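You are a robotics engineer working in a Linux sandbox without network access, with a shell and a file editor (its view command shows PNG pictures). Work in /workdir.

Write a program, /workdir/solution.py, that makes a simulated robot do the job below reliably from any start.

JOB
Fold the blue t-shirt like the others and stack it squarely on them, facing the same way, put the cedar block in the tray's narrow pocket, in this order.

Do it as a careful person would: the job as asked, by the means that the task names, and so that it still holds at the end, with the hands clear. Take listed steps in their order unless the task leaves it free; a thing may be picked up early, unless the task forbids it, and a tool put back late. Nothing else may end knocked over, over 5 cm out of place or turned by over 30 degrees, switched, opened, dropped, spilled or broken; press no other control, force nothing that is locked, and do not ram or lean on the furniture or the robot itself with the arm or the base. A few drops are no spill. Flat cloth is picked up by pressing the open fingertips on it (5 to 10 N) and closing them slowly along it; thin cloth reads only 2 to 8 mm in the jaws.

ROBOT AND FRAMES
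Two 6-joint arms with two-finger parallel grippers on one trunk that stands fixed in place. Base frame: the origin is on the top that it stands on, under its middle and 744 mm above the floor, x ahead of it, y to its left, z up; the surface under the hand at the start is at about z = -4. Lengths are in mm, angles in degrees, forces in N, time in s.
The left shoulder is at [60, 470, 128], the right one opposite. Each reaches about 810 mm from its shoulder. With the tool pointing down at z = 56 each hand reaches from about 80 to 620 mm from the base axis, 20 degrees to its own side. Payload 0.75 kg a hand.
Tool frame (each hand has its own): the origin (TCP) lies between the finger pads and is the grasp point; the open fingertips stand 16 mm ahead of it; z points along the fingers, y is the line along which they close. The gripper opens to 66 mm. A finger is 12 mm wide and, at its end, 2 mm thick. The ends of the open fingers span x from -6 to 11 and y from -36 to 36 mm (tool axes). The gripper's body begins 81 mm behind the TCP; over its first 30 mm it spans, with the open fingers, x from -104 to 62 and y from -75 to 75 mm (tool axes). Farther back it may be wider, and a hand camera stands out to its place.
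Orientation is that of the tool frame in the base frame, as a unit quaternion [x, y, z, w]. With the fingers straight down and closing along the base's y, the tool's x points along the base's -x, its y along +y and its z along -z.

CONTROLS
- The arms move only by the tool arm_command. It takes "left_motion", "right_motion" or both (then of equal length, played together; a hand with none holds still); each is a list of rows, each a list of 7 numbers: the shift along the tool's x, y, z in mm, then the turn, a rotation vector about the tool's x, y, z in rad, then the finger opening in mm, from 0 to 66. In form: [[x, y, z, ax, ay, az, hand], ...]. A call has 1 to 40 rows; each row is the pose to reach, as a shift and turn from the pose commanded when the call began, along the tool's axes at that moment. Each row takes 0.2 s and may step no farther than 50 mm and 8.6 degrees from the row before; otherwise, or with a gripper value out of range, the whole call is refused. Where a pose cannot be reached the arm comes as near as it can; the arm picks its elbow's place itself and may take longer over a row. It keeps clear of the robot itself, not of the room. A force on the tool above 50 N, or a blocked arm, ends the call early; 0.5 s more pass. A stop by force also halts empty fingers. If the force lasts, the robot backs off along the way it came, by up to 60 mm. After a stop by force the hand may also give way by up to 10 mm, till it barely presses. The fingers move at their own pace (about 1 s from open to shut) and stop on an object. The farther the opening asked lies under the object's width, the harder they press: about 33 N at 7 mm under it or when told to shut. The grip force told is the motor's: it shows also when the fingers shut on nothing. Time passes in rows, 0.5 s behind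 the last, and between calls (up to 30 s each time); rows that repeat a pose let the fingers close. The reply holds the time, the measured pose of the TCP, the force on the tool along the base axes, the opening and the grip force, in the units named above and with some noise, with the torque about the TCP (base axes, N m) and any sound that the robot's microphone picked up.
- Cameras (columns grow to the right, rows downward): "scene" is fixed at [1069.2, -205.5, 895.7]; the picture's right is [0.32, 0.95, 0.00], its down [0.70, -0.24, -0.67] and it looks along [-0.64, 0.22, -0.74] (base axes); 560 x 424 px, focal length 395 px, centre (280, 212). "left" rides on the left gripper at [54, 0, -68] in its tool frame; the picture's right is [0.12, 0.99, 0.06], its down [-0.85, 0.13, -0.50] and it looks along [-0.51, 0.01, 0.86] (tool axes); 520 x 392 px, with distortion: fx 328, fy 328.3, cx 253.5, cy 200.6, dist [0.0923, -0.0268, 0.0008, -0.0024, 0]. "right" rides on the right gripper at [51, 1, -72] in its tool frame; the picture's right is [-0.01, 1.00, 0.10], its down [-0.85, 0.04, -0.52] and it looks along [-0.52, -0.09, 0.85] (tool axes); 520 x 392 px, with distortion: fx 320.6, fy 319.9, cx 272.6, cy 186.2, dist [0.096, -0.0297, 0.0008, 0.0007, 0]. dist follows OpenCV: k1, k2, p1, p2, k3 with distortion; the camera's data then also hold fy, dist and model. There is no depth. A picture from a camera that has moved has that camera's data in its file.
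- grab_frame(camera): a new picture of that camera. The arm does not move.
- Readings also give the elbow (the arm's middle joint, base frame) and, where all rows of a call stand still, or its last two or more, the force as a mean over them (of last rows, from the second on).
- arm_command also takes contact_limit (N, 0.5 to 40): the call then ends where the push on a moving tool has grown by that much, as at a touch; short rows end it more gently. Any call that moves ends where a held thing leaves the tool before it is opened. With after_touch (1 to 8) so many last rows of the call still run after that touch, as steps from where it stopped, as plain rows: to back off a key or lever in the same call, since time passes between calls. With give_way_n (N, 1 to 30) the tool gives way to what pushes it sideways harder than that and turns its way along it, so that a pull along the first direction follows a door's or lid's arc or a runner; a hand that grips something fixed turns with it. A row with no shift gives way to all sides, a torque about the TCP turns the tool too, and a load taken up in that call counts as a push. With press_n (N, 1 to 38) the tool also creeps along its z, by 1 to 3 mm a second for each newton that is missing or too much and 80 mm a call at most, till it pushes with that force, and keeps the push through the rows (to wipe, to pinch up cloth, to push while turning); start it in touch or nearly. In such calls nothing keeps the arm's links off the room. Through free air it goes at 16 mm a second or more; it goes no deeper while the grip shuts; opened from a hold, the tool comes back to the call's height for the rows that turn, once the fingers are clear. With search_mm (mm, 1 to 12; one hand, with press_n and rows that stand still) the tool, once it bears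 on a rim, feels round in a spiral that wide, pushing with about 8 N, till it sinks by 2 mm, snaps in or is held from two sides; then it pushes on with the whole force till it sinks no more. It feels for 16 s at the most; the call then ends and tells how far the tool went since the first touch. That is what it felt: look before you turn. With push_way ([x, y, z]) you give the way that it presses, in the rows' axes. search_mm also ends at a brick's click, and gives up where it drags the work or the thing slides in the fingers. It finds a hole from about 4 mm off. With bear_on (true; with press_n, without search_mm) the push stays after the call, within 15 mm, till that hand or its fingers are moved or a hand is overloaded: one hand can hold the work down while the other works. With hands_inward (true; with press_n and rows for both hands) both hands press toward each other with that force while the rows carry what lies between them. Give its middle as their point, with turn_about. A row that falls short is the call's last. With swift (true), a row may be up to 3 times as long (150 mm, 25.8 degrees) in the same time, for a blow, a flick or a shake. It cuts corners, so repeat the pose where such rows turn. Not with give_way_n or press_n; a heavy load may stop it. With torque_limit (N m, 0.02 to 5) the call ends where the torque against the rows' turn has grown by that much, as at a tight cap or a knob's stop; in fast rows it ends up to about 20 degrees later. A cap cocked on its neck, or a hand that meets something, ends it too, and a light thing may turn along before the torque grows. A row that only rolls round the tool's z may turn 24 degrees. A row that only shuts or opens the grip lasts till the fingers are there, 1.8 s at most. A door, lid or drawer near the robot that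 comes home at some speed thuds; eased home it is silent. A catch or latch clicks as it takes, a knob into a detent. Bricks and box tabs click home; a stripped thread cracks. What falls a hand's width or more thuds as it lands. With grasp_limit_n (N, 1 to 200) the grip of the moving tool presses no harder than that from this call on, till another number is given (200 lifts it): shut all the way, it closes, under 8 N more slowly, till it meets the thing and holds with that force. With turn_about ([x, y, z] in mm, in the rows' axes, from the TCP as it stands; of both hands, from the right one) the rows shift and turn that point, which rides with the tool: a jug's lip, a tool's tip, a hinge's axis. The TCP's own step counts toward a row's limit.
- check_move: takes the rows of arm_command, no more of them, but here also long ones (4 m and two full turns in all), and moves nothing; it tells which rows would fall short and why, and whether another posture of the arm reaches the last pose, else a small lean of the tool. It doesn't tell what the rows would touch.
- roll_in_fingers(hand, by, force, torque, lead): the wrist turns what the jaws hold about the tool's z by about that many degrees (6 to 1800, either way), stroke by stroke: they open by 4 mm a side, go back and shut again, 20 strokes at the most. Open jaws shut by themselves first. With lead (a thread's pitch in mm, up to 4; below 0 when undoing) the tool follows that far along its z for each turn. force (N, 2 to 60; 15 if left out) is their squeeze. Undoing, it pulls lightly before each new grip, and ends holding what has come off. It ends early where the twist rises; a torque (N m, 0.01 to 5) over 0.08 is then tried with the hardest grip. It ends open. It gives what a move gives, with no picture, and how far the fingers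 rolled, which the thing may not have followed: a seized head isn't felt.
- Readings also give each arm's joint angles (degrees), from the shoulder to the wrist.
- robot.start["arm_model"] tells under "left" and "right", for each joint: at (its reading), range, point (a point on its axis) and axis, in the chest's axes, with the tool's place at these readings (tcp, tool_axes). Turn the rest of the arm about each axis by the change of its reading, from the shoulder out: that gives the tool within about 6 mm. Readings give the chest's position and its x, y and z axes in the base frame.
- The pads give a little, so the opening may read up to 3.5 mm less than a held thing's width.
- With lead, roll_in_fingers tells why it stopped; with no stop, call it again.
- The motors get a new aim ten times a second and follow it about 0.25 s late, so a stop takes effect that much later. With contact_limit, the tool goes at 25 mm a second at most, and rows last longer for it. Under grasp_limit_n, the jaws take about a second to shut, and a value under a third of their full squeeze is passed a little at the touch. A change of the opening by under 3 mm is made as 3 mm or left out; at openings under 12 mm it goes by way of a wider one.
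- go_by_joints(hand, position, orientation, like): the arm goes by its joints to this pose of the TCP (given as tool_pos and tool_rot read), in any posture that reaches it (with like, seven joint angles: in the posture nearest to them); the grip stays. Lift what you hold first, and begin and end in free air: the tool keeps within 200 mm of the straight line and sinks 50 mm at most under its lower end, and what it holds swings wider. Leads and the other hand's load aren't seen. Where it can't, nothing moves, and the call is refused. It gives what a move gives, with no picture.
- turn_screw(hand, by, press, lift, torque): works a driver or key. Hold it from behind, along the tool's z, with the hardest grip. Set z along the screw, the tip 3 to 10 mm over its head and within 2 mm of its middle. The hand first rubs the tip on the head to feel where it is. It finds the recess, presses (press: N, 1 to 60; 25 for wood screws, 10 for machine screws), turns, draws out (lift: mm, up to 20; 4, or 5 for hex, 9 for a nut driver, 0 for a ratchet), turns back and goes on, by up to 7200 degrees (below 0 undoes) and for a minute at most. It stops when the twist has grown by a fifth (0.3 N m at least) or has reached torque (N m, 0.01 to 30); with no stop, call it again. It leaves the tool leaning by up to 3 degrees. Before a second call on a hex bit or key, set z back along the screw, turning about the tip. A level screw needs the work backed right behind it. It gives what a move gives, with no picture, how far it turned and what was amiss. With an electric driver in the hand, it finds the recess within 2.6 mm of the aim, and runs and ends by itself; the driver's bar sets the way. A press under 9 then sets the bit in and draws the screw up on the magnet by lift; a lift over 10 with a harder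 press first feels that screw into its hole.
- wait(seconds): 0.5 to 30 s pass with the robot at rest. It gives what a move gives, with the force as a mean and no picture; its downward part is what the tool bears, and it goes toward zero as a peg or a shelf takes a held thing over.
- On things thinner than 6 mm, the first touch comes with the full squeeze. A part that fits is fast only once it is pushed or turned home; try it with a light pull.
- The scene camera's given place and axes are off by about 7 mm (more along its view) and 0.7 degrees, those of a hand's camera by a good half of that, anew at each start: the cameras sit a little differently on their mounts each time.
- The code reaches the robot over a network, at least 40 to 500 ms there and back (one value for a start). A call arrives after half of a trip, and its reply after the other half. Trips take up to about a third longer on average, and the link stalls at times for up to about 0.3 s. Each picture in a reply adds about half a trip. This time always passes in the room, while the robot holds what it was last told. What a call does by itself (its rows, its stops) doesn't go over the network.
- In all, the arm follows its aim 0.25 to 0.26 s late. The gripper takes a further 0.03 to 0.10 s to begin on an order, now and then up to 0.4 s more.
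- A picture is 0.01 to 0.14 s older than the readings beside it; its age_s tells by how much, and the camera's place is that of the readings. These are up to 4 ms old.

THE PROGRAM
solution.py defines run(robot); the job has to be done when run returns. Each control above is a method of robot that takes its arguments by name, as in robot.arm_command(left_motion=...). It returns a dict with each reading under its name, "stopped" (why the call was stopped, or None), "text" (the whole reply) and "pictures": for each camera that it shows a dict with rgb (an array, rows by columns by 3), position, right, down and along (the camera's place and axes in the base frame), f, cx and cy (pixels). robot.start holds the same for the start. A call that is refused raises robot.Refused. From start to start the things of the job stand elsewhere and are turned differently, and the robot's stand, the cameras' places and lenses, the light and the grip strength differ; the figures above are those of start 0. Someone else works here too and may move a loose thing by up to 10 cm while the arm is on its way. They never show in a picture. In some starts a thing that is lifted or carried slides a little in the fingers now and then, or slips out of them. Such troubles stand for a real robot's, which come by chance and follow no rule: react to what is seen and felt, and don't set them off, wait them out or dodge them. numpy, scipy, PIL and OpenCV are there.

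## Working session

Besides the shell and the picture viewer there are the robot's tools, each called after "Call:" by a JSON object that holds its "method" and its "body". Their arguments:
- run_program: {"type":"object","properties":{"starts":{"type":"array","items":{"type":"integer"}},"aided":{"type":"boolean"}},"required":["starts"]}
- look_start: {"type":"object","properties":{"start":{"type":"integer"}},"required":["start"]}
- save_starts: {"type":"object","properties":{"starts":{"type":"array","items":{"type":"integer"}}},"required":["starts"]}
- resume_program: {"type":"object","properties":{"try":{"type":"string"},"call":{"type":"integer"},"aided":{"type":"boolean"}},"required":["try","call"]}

Start 0 reads:
time: 0.0
left_tool_pos: [324.3, 397.1, 302.5]
left_tool_rot: [0.0, 1.0, 0.003, -0.009]
left_wrist_force: [1.4, 1.4, 0.4]
left_moment: [-0.02, 0.01, -0.06]
left_grip_width: 66.0
left_grasp_force: 0.1
left_joint angles: [15.4, -13.8, 0.0, 90.6, 0.0, 104.3, 15.4]
left_elbow: [47.2, 474.0, 434.1]
right_tool_pos: [394.1, -470.6, 201.4]
right_tool_rot: [0.003, 1.0, -0.001, -0.01]
right_wrist_force: [0.4, 0.0, 0.3]
right_moment: [-0.01, 0.02, 0.02]
right_grip_width: 66.0
right_grasp_force: 0.1
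right_joint angles: [0.0, -3.7, 0.0, 99.5, -0.1, 85.5, 0.3]
right_elbow: [99.9, -470.1, 431.0]
chest position: [-0.0, 0.2, 127.9]
chest axes: [[1.0, 0.0, 0.0], [0.0, 1.0, 0.0], [0.0, 0.0, 1.0]]
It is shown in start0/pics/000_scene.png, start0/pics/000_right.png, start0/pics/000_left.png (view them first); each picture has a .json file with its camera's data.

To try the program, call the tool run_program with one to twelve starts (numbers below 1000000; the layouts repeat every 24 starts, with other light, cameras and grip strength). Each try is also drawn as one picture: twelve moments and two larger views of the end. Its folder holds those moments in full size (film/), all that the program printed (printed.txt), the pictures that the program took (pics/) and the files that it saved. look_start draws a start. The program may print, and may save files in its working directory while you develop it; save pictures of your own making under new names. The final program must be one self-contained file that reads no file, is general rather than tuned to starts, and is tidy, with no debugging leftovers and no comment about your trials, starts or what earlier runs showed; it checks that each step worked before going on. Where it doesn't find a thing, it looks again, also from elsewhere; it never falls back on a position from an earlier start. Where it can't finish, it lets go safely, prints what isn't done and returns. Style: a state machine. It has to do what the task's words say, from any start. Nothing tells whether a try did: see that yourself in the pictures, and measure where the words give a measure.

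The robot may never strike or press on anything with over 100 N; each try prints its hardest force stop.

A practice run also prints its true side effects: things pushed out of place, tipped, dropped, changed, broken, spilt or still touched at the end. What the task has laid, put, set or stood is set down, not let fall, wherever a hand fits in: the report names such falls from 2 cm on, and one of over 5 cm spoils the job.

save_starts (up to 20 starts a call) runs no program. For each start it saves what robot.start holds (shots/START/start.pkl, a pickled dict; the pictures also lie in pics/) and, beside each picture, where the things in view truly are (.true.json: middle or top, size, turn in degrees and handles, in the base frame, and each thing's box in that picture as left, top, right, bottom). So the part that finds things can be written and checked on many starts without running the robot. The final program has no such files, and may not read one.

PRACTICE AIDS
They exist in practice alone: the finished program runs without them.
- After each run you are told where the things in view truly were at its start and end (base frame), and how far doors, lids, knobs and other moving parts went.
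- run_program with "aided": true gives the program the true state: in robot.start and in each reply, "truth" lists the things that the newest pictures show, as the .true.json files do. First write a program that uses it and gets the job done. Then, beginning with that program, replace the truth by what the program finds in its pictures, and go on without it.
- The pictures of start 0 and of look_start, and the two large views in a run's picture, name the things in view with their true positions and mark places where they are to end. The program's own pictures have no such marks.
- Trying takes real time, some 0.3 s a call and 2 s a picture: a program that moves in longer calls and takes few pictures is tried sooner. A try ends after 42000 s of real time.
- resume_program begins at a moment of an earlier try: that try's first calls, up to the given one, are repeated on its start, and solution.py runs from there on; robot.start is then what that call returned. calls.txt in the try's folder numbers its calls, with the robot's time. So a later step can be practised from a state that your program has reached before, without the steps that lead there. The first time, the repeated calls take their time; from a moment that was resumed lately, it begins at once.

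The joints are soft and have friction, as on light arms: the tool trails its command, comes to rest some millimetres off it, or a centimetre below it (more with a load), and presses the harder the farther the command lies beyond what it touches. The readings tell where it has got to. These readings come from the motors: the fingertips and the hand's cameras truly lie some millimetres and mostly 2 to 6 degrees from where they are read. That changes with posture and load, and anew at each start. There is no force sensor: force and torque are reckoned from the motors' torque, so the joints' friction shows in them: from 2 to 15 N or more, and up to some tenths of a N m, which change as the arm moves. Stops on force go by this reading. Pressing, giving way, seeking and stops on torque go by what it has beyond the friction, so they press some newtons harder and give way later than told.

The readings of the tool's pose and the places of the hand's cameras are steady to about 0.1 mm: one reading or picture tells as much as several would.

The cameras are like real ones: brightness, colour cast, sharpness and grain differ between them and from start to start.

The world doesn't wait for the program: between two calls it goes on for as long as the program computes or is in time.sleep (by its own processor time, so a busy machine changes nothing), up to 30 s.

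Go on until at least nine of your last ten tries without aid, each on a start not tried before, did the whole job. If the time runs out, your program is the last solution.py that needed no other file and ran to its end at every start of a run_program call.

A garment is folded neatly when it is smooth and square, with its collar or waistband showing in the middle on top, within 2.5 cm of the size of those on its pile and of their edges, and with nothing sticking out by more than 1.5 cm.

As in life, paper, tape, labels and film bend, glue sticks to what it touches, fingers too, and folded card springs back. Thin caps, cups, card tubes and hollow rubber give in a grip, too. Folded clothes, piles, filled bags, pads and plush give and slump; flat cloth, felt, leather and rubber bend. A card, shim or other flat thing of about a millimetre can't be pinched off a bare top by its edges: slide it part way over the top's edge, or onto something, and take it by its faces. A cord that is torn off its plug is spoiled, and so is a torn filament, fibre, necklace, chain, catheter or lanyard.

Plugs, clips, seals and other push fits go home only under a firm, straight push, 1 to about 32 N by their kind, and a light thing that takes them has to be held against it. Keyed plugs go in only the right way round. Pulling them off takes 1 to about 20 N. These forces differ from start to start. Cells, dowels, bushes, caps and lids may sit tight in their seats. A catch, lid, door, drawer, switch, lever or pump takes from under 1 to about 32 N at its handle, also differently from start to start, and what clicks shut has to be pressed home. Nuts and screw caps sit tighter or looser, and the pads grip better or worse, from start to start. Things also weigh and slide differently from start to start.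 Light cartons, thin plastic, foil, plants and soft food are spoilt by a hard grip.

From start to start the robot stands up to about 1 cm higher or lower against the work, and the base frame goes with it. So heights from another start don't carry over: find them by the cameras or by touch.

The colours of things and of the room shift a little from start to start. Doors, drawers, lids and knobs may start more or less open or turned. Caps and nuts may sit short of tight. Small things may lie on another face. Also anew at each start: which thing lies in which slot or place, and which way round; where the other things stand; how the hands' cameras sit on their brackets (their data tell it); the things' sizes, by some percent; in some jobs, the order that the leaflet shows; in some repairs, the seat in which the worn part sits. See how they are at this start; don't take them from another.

View /workdir/start0/pics/000_scene.png

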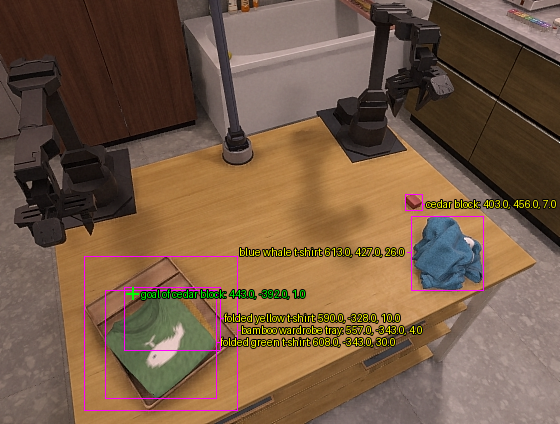

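View /workdir/start0/pics/000_right.png

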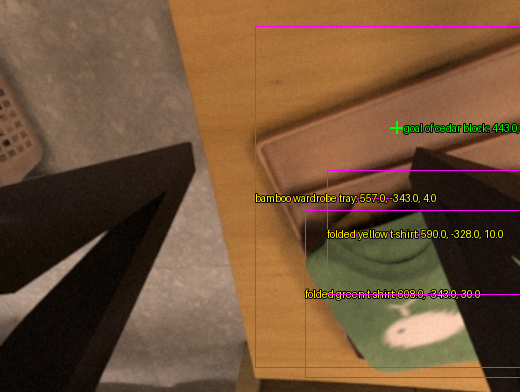

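View /workdir/start0/pics/000_left.png

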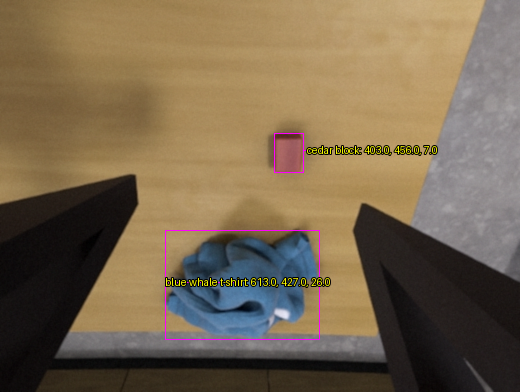

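```bash
cd /workdir; find . -type f | head -100; for f in start0/pics/*.json; do echo $f; cat $f; echo; done; nproc; free -g; python3 -V
```

```text
./start0/pics/000_scene.png
./start0/pics/000_left.json
./start0/pics/000_left.png
./start0/pics/000_scene.json
./start0/pics/000_right.png
./start0/pics/000_right.json
start0/pics/000_left.json
{"position": [272.1, 397.6, 371.2], "right": [-0.1182, 0.9915, -0.0543], "down": [0.8637, 0.1296, 0.4871], "along": [0.49, 0.0107, -0.8717], "f": 328.0, "cx": 253.5, "cy": 200.6, "fy": 328.3, "dist": [0.0923, -0.0268, 0.0008, -0.0024, 0], "model": "radial", "age_s": 0.08}
start0/pics/000_right.json
{"position": [345.9, -467.9, 273.7], "right": [0.0133, 0.995, -0.0989], "down": [0.863, 0.0385, 0.5038], "along": [0.505, -0.092, -0.8582], "f": 320.6, "cx": 272.6, "cy": 186.2, "fy": 319.9, "dist": [0.096, -0.0297, 0.0008, 0.0007, 0], "model": "radial", "age_s": 0.078}
start0/pics/000_scene.json
{"position": [1069.2, -205.5, 895.7], "right": [0.324, 0.9461, 0.0], "down": [0.6995, -0.2395, -0.6733], "along": [-0.637, 0.2181, -0.7394], "f": 395.1, "cx": 280.0, "cy": 212.0, "age_s": 0.09}
2
               total        used        free      shared  buff/cache   available
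Mem:               3           0           3           0           0           3
Swap:              0           0           0
Python 3.13.15
```

Call:
{"method": "save_starts", "body": {"starts": [0,1,2,3,4,5,6,7,8,9,10,11]}}

```text
shots/0: start.pkl, pics/000_scene.true.json, pics/000_right.true.json, pics/000_left.true.json
shots/1: start.pkl, pics/000_scene.true.json, pics/000_right.true.json, pics/000_left.true.json
shots/2: start.pkl, pics/000_scene.true.json, pics/000_right.true.json, pics/000_left.true.json
shots/3: start.pkl, pics/000_scene.true.json, pics/000_right.true.json, pics/000_left.true.json
shots/4: start.pkl, pics/000_scene.true.json, pics/000_right.true.json, pics/000_left.true.json
shots/5: start.pkl, pics/000_scene.true.json, pics/000_right.true.json, pics/000_left.true.json
shots/6: start.pkl, pics/000_scene.true.json, pics/000_right.true.json, pics/000_left.true.json
shots/7: start.pkl, pics/000_scene.true.json, pics/000_right.true.json, pics/000_left.true.json
shots/8: start.pkl, pics/000_scene.true.json, pics/000_right.true.json, pics/000_left.true.json
shots/9: start.pkl, pics/000_scene.true.json, pics/000_right.true.json, pics/000_left.true.json
shots/10: start.pkl, pics/000_scene.true.json, pics/000_right.true.json, pics/000_left.true.json
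shots/11: start.pkl, pics/000_scene.true.json, pics/000_right.true.json, pics/000_left.true.json
```

Call:
{"method": "look_start", "body": {"start": 1}}

```text
time: 0.0
left_tool_pos: [275.0, 316.6, 329.8]
left_tool_rot: [0.0, 1.0, 0.005, -0.007]
left_wrist_force: [0.4, -0.8, -0.1]
left_moment: [-0.01, 0.01, -0.03]
left_grip_width: 66.0
left_grasp_force: 0.0
left_joint angles: [35.5, -14.3, 0.0, 85.6, 0.0, 109.7, 35.5]
left_elbow: [47.2, 479.0, 432.8]
right_tool_pos: [394.2, -469.8, 201.7]
right_tool_rot: [-0.004, 1.0, -0.002, -0.01]
right_wrist_force: [0.0, 0.1, -0.5]
right_moment: [0.0, 0.05, -0.01]
right_grip_width: 66.0
right_grasp_force: 0.2
right_joint angles: [0.2, -3.8, 0.0, 99.5, -0.2, 85.4, -0.2]
right_elbow: [99.8, -469.9, 431.0]
chest position: [-0.2, -0.0, 127.8]
chest axes: [[1.0, 0.0, 0.0], [0.0, 1.0, 0.0], [0.0, 0.0, 1.0]]
pictures: runs/002_start1/pics/000_scene.png, runs/002_start1/pics/000_right.png, runs/002_start1/pics/000_left.png
```

Call:
{"method": "save_starts", "body": {"starts": [12,13,14,15,16,17,18,19,20,21,22,23]}}

```text
shots/12: start.pkl, pics/000_scene.true.json, pics/000_right.true.json, pics/000_left.true.json
shots/13: start.pkl, pics/000_scene.true.json, pics/000_right.true.json, pics/000_left.true.json
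shots/14: start.pkl, pics/000_scene.true.json, pics/000_right.true.json, pics/000_left.true.json
shots/15: start.pkl, pics/000_scene.true.json, pics/000_right.true.json, pics/000_left.true.json
shots/16: start.pkl, pics/000_scene.true.json, pics/000_right.true.json, pics/000_left.true.json
shots/17: start.pkl, pics/000_scene.true.json, pics/000_right.true.json, pics/000_left.true.json
shots/18: start.pkl, pics/000_scene.true.json, pics/000_right.true.json, pics/000_left.true.json
shots/19: start.pkl, pics/000_scene.true.json, pics/000_right.true.json, pics/000_left.true.json
shots/20: start.pkl, pics/000_scene.true.json, pics/000_right.true.json, pics/000_left.true.json
shots/21: start.pkl, pics/000_scene.true.json, pics/000_right.true.json, pics/000_left.true.json
shots/22: start.pkl, pics/000_scene.true.json, pics/000_right.true.json, pics/000_left.true.json
shots/23: start.pkl, pics/000_scene.true.json, pics/000_right.true.json, pics/000_left.true.json
```

```bash
cd /workdir; cat shots/0/pics/000_scene.true.json; echo; python3 -c "
import pickle
d=pickle.load(open('shots/0/start.pkl','rb'))
for k,v in d.items():
    if k=='pictures':
        for c,p in v.items(): print(c,{a:(b.shape if hasattr(b,'shape') else b) for a,b in p.items()})
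    else: print(k,v)
"; ls shots/0/pics; pip list 2>/dev/null
```

```text
{"time_s": 0.0, "things": [{"name": "blue whale t-shirt", "centre": [613.0, 427.0, 26.0], "corners": [[708.0, 471.0, -3.0], [519.0, 508.0, 14.0], [524.0, 409.0, 70.0], [679.0, 319.0, -3.0]], "top_z": 96.0, "own_corners": [[581.0, 417.0, 4.0], [606.0, 409.0, -3.0], [667.0, 338.0, -3.0], [591.0, 528.0, -3.0]], "lies_open": 0.21, "neck": [658.0, 442.0, -3.0], "box": [411, 216, 483, 290]}, {"name": "cedar block", "centre": [403.0, 456.0, 7.0], "size": [42.0, 31.0, 23.0], "yaw": -170.0, "tilt": 0, "foot_top_z": [-4.0, 19.0], "box": [405, 194, 422, 210]}, {"name": "tray's narrow pocket", "top": [443.0, -392.0, 1.0], "size": [223.0, 56.0], "yaw": 113.0}, {"name": "bamboo wardrobe tray", "centre": [557.0, -343.0, 4.0], "size": [239.0, 319.0, 16.0], "yaw": 113.0, "tilt": 0, "foot_top_z": [-4.0, 11.0], "box": [84, 256, 237, 410]}, {"name": "folded green t-shirt", "centre": [608.0, -343.0, 30.0], "corners": [[741.0, -351.0, 26.0], [676.0, -228.0, 30.0], [488.0, -300.0, 37.0], [572.0, -466.0, 32.0]], "top_z": 41.0, "box": [105, 290, 216, 398]}, {"name": "folded yellow t-shirt", "centre": [590.0, -328.0, 10.0], "corners": [[719.0, -347.0, 12.0], [666.0, -220.0, 12.0], [475.0, -276.0, 17.0], [545.0, -445.0, 17.0]], "top_z": 21.0, "box": [124, 287, 220, 350]}]}
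stopped None
text time: 0.0
left_tool_pos: [324.3, 397.1, 302.5]
left_tool_rot: [0.0, 1.0, 0.003, -0.009]
left_wrist_force: [1.4, 1.4, 0.4]
left_moment: [-0.02, 0.01, -0.06]
left_grip_width: 66.0
left_grasp_force: 0.1
left_joint angles: [15.4, -13.8, 0.0, 90.6, 0.0, 104.3, 15.4]
left_elbow: [47.2, 474.0, 434.1]
right_tool_pos: [394.1, -470.6, 201.4]
right_tool_rot: [0.003, 1.0, -0.001, -0.01]
right_wrist_force: [0.4, 0.0, 0.3]
right_moment: [-0.01, 0.02, 0.02]
right_grip_width: 66.0
right_grasp_force: 0.1
right_joint angles: [0.0, -3.7, 0.0, 99.5, -0.1, 85.5, 0.3]
right_elbow: [99.9, -470.1, 431.0]
chest position: [-0.0, 0.2, 127.9]
chest axes: [[1.0, 0.0, 0.0], [0.0, 1.0, 0.0], [0.0, 0.0, 1.0]]
time 0.0
left_tool_pos [324.3, 397.1, 302.5]
left_tool_rot [0.0, 1.0, 0.003, -0.009]
left_wrist_force [1.4, 1.4, 0.4]
left_moment [-0.02, 0.01, -0.06]
left_grip_width 66.0
left_grasp_force 0.1
left_joint angles [15.4, -13.8, 0.0, 90.6, 0.0, 104.3, 15.4]
left_elbow [47.2, 474.0, 434.1]
right_tool_pos [394.1, -470.6, 201.4]
right_tool_rot [0.003, 1.0, -0.001, -0.01]
right_wrist_force [0.4, 0.0, 0.3]
right_moment [-0.01, 0.02, 0.02]
right_grip_width 66.0
right_grasp_force 0.1
right_joint angles [0.0, -3.7, 0.0, 99.5, -0.1, 85.5, 0.3]
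right_elbow [99.9, -470.1, 431.0]
chest position [-0.0, 0.2, 127.9]
chest axes [[1.0, 0.0, 0.0], [0.0, 1.0, 0.0], [0.0, 0.0, 1.0]]
scene {'position': (3,), 'right': (3,), 'down': (3,), 'along': (3,), 'f': 395.1, 'cx': 280.0, 'cy': 212.0, 'age_s': 0.09, 'rgb': (424, 560, 3)}
right {'position': (3,), 'right': (3,), 'down': (3,), 'along': (3,), 'f': 320.6, 'cx': 272.6, 'cy': 186.2, 'fy': 319.9, 'dist': (5,), 'model': 'radial', 'age_s': 0.078, 'rgb': (392, 520, 3)}
left {'position': (3,), 'right': (3,), 'down': (3,), 'along': (3,), 'f': 328.0, 'cx': 253.5, 'cy': 200.6, 'fy': 328.3, 'dist': (5,), 'model': 'radial', 'age_s': 0.08, 'rgb': (392, 520, 3)}
arm_model {'left': {'at': [15.42, -13.85, 0.0, 90.65, -0.02, 104.31, 15.4], 'range': [[-175.0, 175.0], [-104.0, 70.0], [0.0, 0.0], [2.0, 178.0], [-175.0, 175.0], [-105.0, 126.0], [-175.0, 175.0]], 'point': [[60.0, 470.0, -48.0], [60.0, 470.0, 0.0], [60.0, 470.0, 0.0], [46.5, 473.7, 305.6], [234.2, 421.9, 351.2], [328.1, 396.0, 374.1], [326.1, 396.6, 269.3]], 'axis': [[0.0, 0.0, -1.0], [0.266, 0.964, 0.0], [0.0, 0.0, 0.0], [0.266, 0.964, 0.0], [-0.9385, 0.2589, -0.2283], [0.2659, 0.964, 0.0003], [0.0186, -0.0054, 0.9998]], 'slides': [False, False, False, False, False, False, False], 'tcp': [324.4, 397.1, 174.4], 'tool_axes': [[-0.9998, -0.0005, 0.0178], [-0.0004, 1.0, 0.0054], [-0.0178, 0.0054, -0.9998]]}, 'right': {'at': [0.01, -3.72, 0.0, 99.49, -0.14, 85.46, 0.29], 'range': [[-175.0, 175.0], [-104.0, 70.0], [0.0, 0.0], [2.0, 178.0], [-175.0, 175.0], [-105.0, 126.0], [-175.0, 175.0]], 'point': [[60.0, -470.0, -48.0], [60.0, -470.0, 0.0], [60.0, -470.0, 0.0], [99.9, -470.0, 303.3], [298.9, -470.0, 283.2], [398.4, -470.0, 273.1], [396.2, -470.2, 168.4]], 'axis': [[0.0, 0.0, 1.0], [-0.0001, 1.0, 0.0], [0.0, 0.0, 0.0], [-0.0001, 1.0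, 0.0], [0.9949, 0.0001, -0.1005], [-0.0004, 1.0, -0.0025], [-0.0213, -0.0025, -0.9998]], 'slides': [False, False, False, False, False, False, False], 'tcp': [394.2, -470.5, 73.4], 'tool_axes': [[-0.9998, 0.0055, 0.0205], [0.0054, 1.0, -0.0026], [-0.0205, -0.0025, -0.9998]]}}
000_left.json
000_left.png
000_left.true.json
000_right.json
000_right.png
000_right.true.json
000_scene.json
000_scene.png
000_scene.true.json
```

View /workdir/tmp/m0.png

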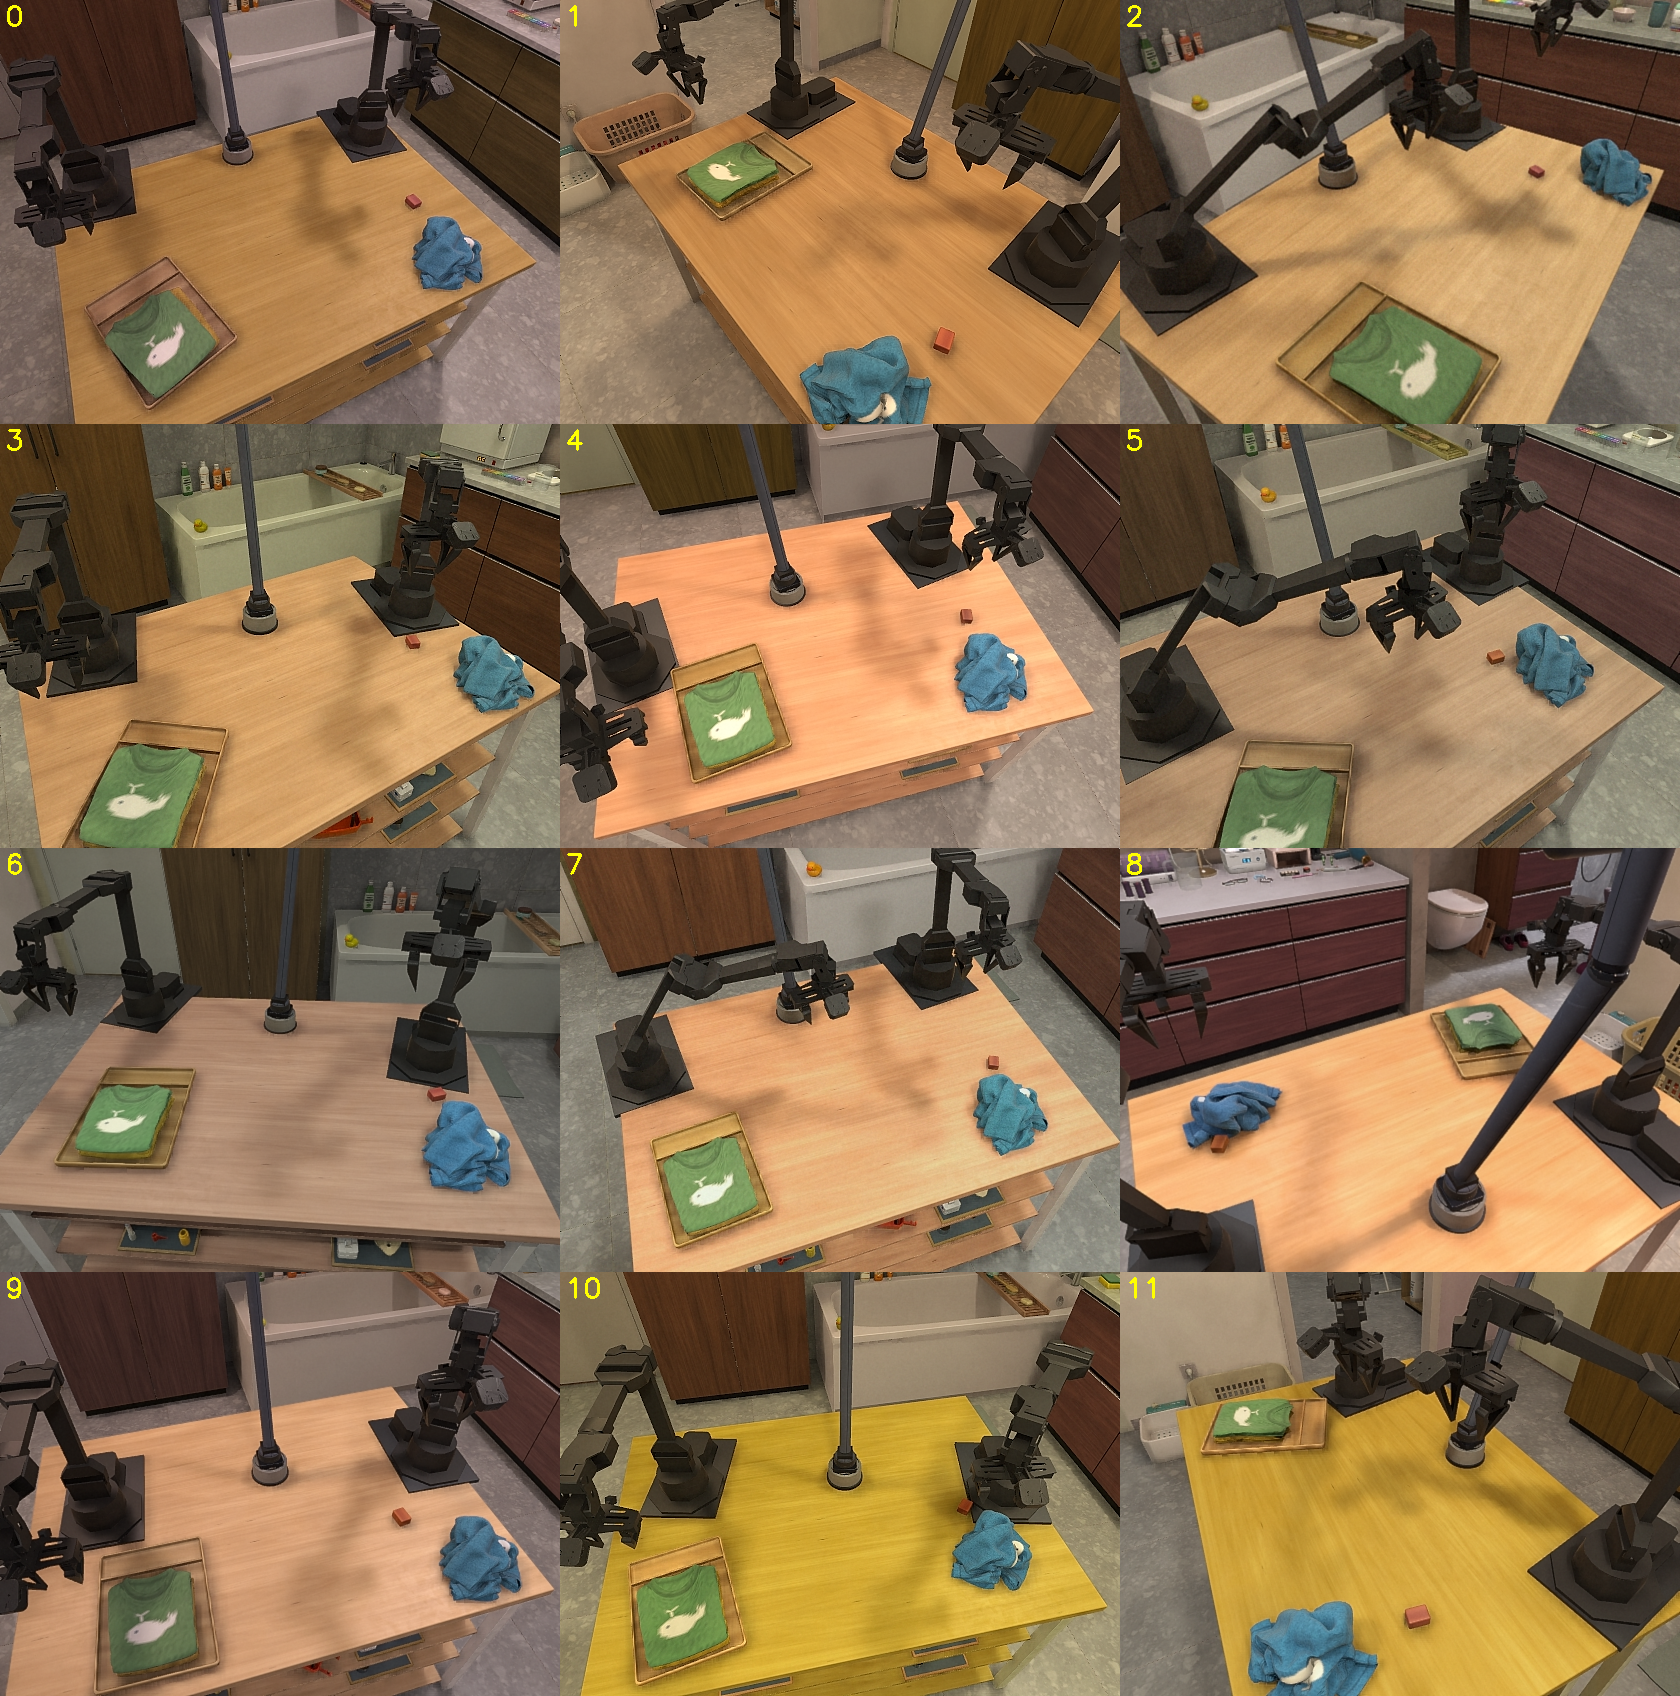

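View /workdir/tmp/m1.png

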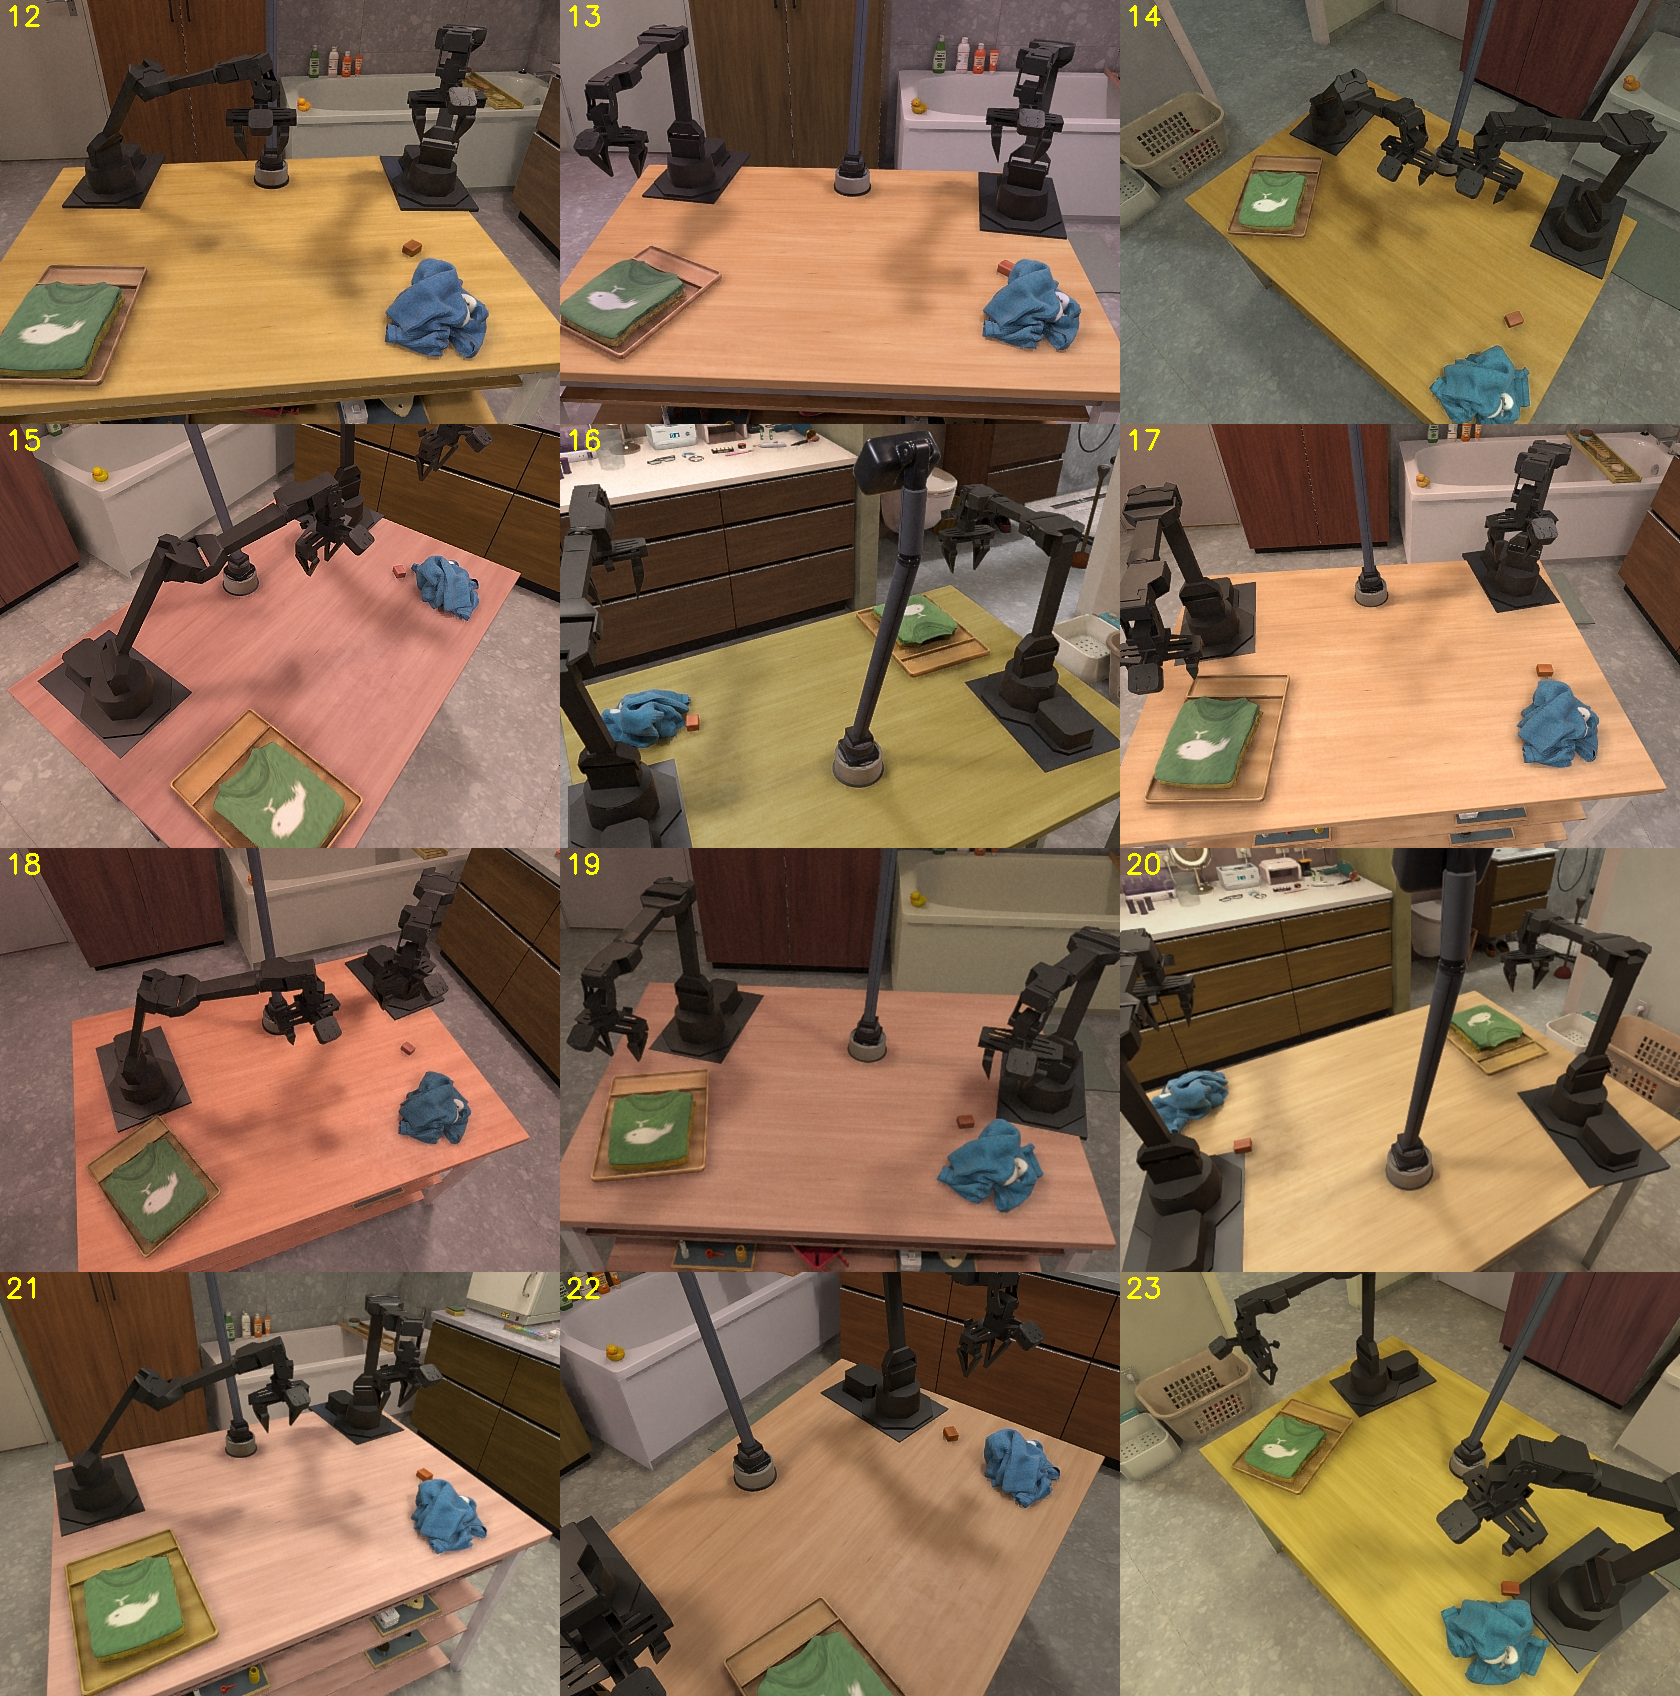

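```bash
cd /workdir; cat > tmp/a.py <<'E'
import json,numpy as np,pickle,glob
ref=None
for i in range(24):
    T={}
    for f in glob.glob(f'shots/{i}/pics/*.true.json'):
        for x in json.load(open(f))['things']: T[x['name']]=x
    s=T['blue whale t-shirt']
    P=np.array(s['own_corners']+[s['neck']]+[s['centre']])
    if ref is None: ref=P-P[-1]
    Q=P-P[-1]
    a=np.arctan2((ref[:,0]*Q[:,1]-ref[:,1]*Q[:,0]).sum(),(ref[:,:2]*Q[:,:2]).sum())
    R=np.array([[np.cos(a),np.sin(a),0],[-np.sin(a),np.cos(a),0],[0,0,1]])
    d=pickle.load(open(f'shots/{i}/start.pkl','rb'))
    print(i,round(np.degrees(a)),np.round(Q@R.T)[:-1].astype(int).tolist(), np.round(d['pictures']['scene']['position']),d['pictures']['scene']['f'], list(T.keys())[6:])
E
python3 tmp/a.py; python3 -c "
import pkgutil; print([m.name for m in pkgutil.iter_modules() if 'site-packages' in str(m.module_finder)])"
```

```text
0 0 [[-32, -10, -22], [-7, -18, -29], [54, -89, -29], [-22, 101, -29], [45, 15, -29]] [1069. -206.  896.] 395.1 []
1 -2 [[-33, -9, -22], [-7, -17, -29], [54, -88, -30], [-22, 101, -29], [45, 15, -29]] [828. 514. 785.] 404.5 []
2 12 [[-32, -11, -22], [-7, -18, -29], [55, -89, -30], [-22, 101, -29], [45, 14, -29]] [ 874. -668.  714.] 465.7 []
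3 15 [[-33, -10, -22], [-7, -18, -29], [53, -89, -29], [-23, 101, -29], [45, 15, -29]] [1077. -236.  757.] 439.3 []
4 -2 [[-32, -10, -22], [-6, -18, -29], [55, -89, -29], [-22, 101, -29], [46, 14, -29]] [ 803. -215.  946.] 405.0 []
5 18 [[-33, -10, -22], [-7, -18, -29], [54, -89, -29], [-22, 101, -29], [45, 15, -29]] [ 820. -424.  786.] 447.0 []
6 29 [[-33, -10, -22], [-7, -18, -29], [54, -89, -29], [-22, 101, -29], [44, 14, -28]] [1079.  346.  750.] 411.1 []
7 17 [[-33, -10, -22], [-8, -19, -29], [53, -89, -30], [-23, 101, -29], [44, 15, -29]] [1178. -388. 1175.] 540.1 []
8 -14 [[-33, -9, -22], [-7, -17, -29], [53, -89, -29], [-23, 102, -29], [45, 15, -29]] [-406.  292.  743.] 425.6 []
9 7 [[-32, -10, -22], [-7, -18, -29], [54, -89, -29], [-22, 100, -29], [44, 15, -29]] [ 870. -152.  885.] 428.7 []
10 -2 [[-32, -10, -23], [-6, -18, -30], [55, -89, -30], [-22, 100, -29], [45, 14, -29]] [858.   6. 919.] 409.3 []
11 -4 [[-32, -10, -22], [-7, -18, -29], [54, -89, -29], [-22, 102, -28], [45, 16, -28]] [700. 618. 718.] 417.0 []
12 -2 [[-33, -9, -22], [-7, -17, -29], [54, -89, -29], [-22, 101, -29], [44, 15, -28]] [1202.   36.  669.] 441.5 []
13 7 [[-33, -10, -22], [-7, -17, -29], [54, -89, -29], [-22, 102, -29], [44, 15, -29]] [1484.  247.  833.] 582.5 []
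14 -2 [[-33, -9, -22], [-7, -18, -29], [54, -89, -29], [-22, 101, -29], [44, 15, -29]] [838. 306. 978.] 371.7 []
15 23 [[-31, -9, -22], [-7, -18, -29], [54, -89, -30], [-22, 101, -29], [46, 15, -29]] [ 689. -663.  873.] 421.7 []
16 -4 [[-31, -10, -22], [-7, -17, -29], [55, -89, -29], [-21, 101, -28], [45, 15, -28]] [-784.  348.  928.] 582.5 []
17 0 [[-32, -9, -22], [-7, -18, -29], [55, -89, -29], [-22, 102, -29], [45, 15, -29]] [1001. -145.  867.] 413.2 []
18 -26 [[-32, -9, -22], [-7, -18, -29], [54, -89, -29], [-22, 101, -29], [45, 15, -29]] [ 778. -374.  982.] 381.0 []
19 -6 [[-32, -10, -23], [-7, -18, -30], [54, -89, -30], [-22, 101, -29], [45, 15, -29]] [1203.  230. 1063.] 582.5 []
20 24 [[-33, -10, -22], [-8, -17, -29], [54, -89, -29], [-22, 101, -28], [44, 14, -28]] [-568.  184.  776.] 412.9 []
21 5 [[-32, -10, -22], [-7, -18, -29], [54, -90, -29], [-22, 101, -29], [45, 15, -29]] [1077. -426.  741.] 394.3 []
22 11 [[-33, -10, -22], [-7, -18, -29], [54, -89, -29], [-22, 101, -28], [45, 15, -28]] [ 819. -456.  882.] 490.2 []
23 -3 [[-33, -10, -22], [-7, -17, -29], [54, -88, -29], [-22, 102, -28], [45, 16, -28]] [559. 496. 925.] 383.2 []
['OpenGL', 'PIL', 'absl', 'etils', 'fsspec', 'glfw', 'importlib_resources', 'mujoco', 'numpy', 'scipy', 'typing_extensions', 'zipp']
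```

```bash
cd /workdir; python3 -c "
import cv2, numpy as np,json
ims=[]
for i in [1,11,12,13,8,23]:
    im=cv2.imread(f'shots/{i}/pics/000_scene.png')
    b=[x for x in json.load(open(f'shots/{i}/pics/000_scene.true.json'))['things'] if 'blue' in x['name']][0]['box']
    c=((b[0]+b[2])/2,(b[1]+b[3])/2)
    ims.append(cv2.resize(cv2.getRectSubPix(im,(150,130),c),None,fx=3.4,fy=3.4,interpolation=cv2.INTER_CUBIC))
cv2.imwrite('tmp/v.png',np.vstack([np.hstack(ims[:3]),np.hstack(ims[3:])]))
"
```

```text
(no output)
```

View /workdir/tmp/v.png

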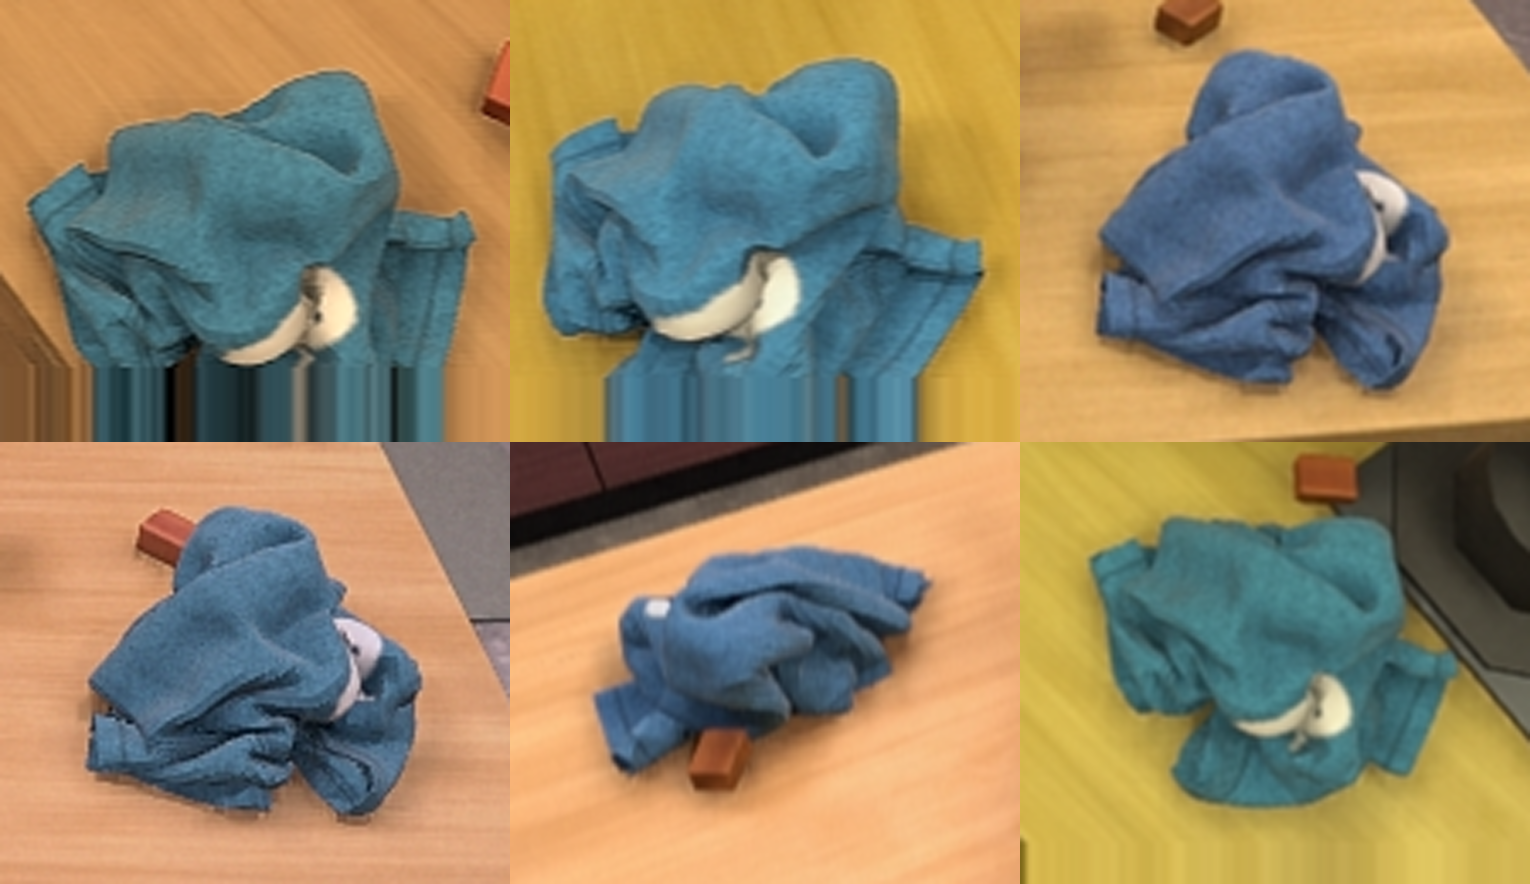

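```bash
cd /workdir; mkdir -p dev; cat > dev/lib0.py <<'E'
import time, pickle
import numpy as np, cv2
from scipy.spatial.transform import Rotation as Rot, Slerp

DOWN = np.diag([-1.0, 1.0, -1.0])
def tool_rot(yaw=0.0, lean=0.0, lean_dir=0.0):
    """fingers down, turned by yaw; the fingers then point by lean toward the heading lean_dir"""
    R = Rot.from_euler('z', yaw, degrees=True).as_matrix() @ DOWN
    a = np.radians(lean_dir)
    ax = np.array([np.sin(a), -np.cos(a), 0.0])
    return Rot.from_rotvec(ax*np.radians(lean)).as_matrix() @ R

class Dev:
    def __init__(s, robot):
        s.r = robot; s.last = robot.start; s.log = []; s.n = 0
        s.cmd = {h: s.meas(h) for h in ('left', 'right')}
        s.grip = {h: (0.0 if s.last[h+'_grasp_force'] > 3 else s.last[h+'_grip_width']) for h in ('left', 'right')}
        s.t0 = time.time()
    def meas(s, h):
        return np.array(s.last[h+'_tool_pos'], float), Rot.from_quat(s.last[h+'_tool_rot']).as_matrix()
    def note(s, tag, rep):
        s.n += 1
        if 'left_tool_pos' in rep: s.last = rep
        s.log.append((tag, rep, dict(s.cmd)))
        msg = f"[{s.n}] {tag} t={rep.get('time')} real={time.time()-s.t0:.0f} stop={rep.get('stopped')} pics={list((rep.get('pictures') or {}).keys())}"
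        if 'left_tool_pos' in rep:
            for h in ('left', 'right'):
                p, R = s.meas(h)
                e = np.degrees(Rot.from_matrix(R @ s.cmd[h][1].T).as_rotvec())
                msg += f"\n     {h[0]} p={p} d={np.round(p-s.cmd[h][0],1)} e={np.round(e,1)} F={rep[h+'_wrist_force']} w={rep[h+'_grip_width']} g={rep[h+'_grasp_force']}"
        print(msg)
        for t in rep.get('truth') or []:
            if 'blue' in t['name']: print('     truth', {k: v for k, v in t.items() if k not in ('name', 'box')})
        return rep
    def save(s):
        pickle.dump(s.log, open('log.pkl', 'wb'))
    def pic(s, cam):
        rep = s.note('pic '+cam, s.r.grab_frame(camera=cam))
        return rep
    def joints(s, h, p, R):
        s.cmd[h] = (np.array(p, float), R)
        return s.note('joints '+h, s.r.go_by_joints(hand=h, position=[float(v) for v in p], orientation=Rot.from_matrix(R).as_quat().tolist()))
    def move(s, left=None, right=None, step=40.0, turn=8.0, hold=0, tag='move', **kw):
        """left/right: list of (p, R, grip); None keeps"""
        ways = {h: w for h, w in (('left', left), ('right', right)) if w is not None}
        cur = {h: (s.cmd[h][0], s.cmd[h][1], s.grip[h]) for h in ways}
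        rows = {h: [] for h in ways}
        for i in range(len(next(iter(ways.values())))):
            nxt = {h: tuple(c if v is None else (np.array(v, float) if k < 2 else v) for k, (v, c) in enumerate(zip(ways[h][i], cur[h]))) for h in ways}
            n = 1
            for h in ways:
                n = max(n, np.linalg.norm(nxt[h][0]-cur[h][0])/step, np.degrees(Rot.from_matrix(cur[h][1].T@nxt[h][1]).magnitude())/turn)
                if len(ways[h][i]) > 3: n = max(n, ways[h][i][3])
            n = int(np.ceil(n-1e-6))
            for h in ways:
                rv = Rot.from_matrix(cur[h][1].T@nxt[h][1]).as_rotvec()
                for k in range(1, n+1):
                    u = k/n
                    rows[h].append((cur[h][0]*(1-u)+nxt[h][0]*u, cur[h][1]@Rot.from_rotvec(rv*u).as_matrix(), cur[h][2]*(1-u)+nxt[h][2]*u))
            cur = nxt
        for h in ways: rows[h] += [rows[h][-1]]*hold
        N = len(rows[h])
        for a in range(0, N, 40):
            args = {}
            for h in ways:
                p0, R0 = s.cmd[h]
                args[h+'_motion'] = [[*map(float, R0.T@(p-p0)), *map(float, Rot.from_matrix(R0.T@R).as_rotvec()), float(np.clip(g, 0, 66))] for p, R, g in rows[h][a:a+40]]
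            rep = s.r.arm_command(**args, **kw)
            for h in ways:
                p, R, g = rows[h][min(a+40, N)-1]
                s.cmd[h] = (p, R); s.grip[h] = g
            s.note(f'{tag} n={min(40,N-a)}', rep)
            if rep['stopped']:
                for h in ways: s.cmd[h] = (s.meas(h)[0], s.cmd[h][1])
                break
        return rep
def thing(rep, key):
    for t in rep.get('truth') or []:
        if key in t['name']: return t
E
cat > dev/e1.py <<'E'
def run(robot):
    d = Dev(robot)
    sh = thing(robot.start, 'blue'); print(sh)
    try:
        c = np.array(sh['centre'])
        r = d.joints('left', [c[0]-130, c[1], 220], tool_rot(0)); print(r['text'])
        r = d.pic('left'); print(r.keys(), r['text'])
        r = d.move(left=[([330, 150, 50], tool_rot(0), 40)]); print(r['text'])
        r = d.move(left=[([330, 150, -15], None, None)], step=5, contact_limit=5); print(r['text'])
        r = d.move(left=[(None, None, None, 3)]); print(r['text'])
        r = d.move(left=[(None, None, None, 8)], press_n=7); print(r['text'])
        r = d.move(left=[(None, None, 0, 8)], press_n=7); print(r['text'])
        r = d.move(left=[(None, None, None, 3)]); print(r['text'])
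        r = d.move(left=[([330, 150, 130], None, 40)])
        k = np.array(sh['own_corners'][2])
        g = k + (c-k)/np.linalg.norm(c-k)*15
        r = d.move(left=[([g[0], g[1], 130], tool_rot(-60), 40), ([g[0], g[1], 60], None, 40)])
        d.pic('left')
        d.pic('scene')
    finally:
        d.save()
E
cat dev/lib0.py dev/e1.py > solution.py
```

```text
(no output)
```

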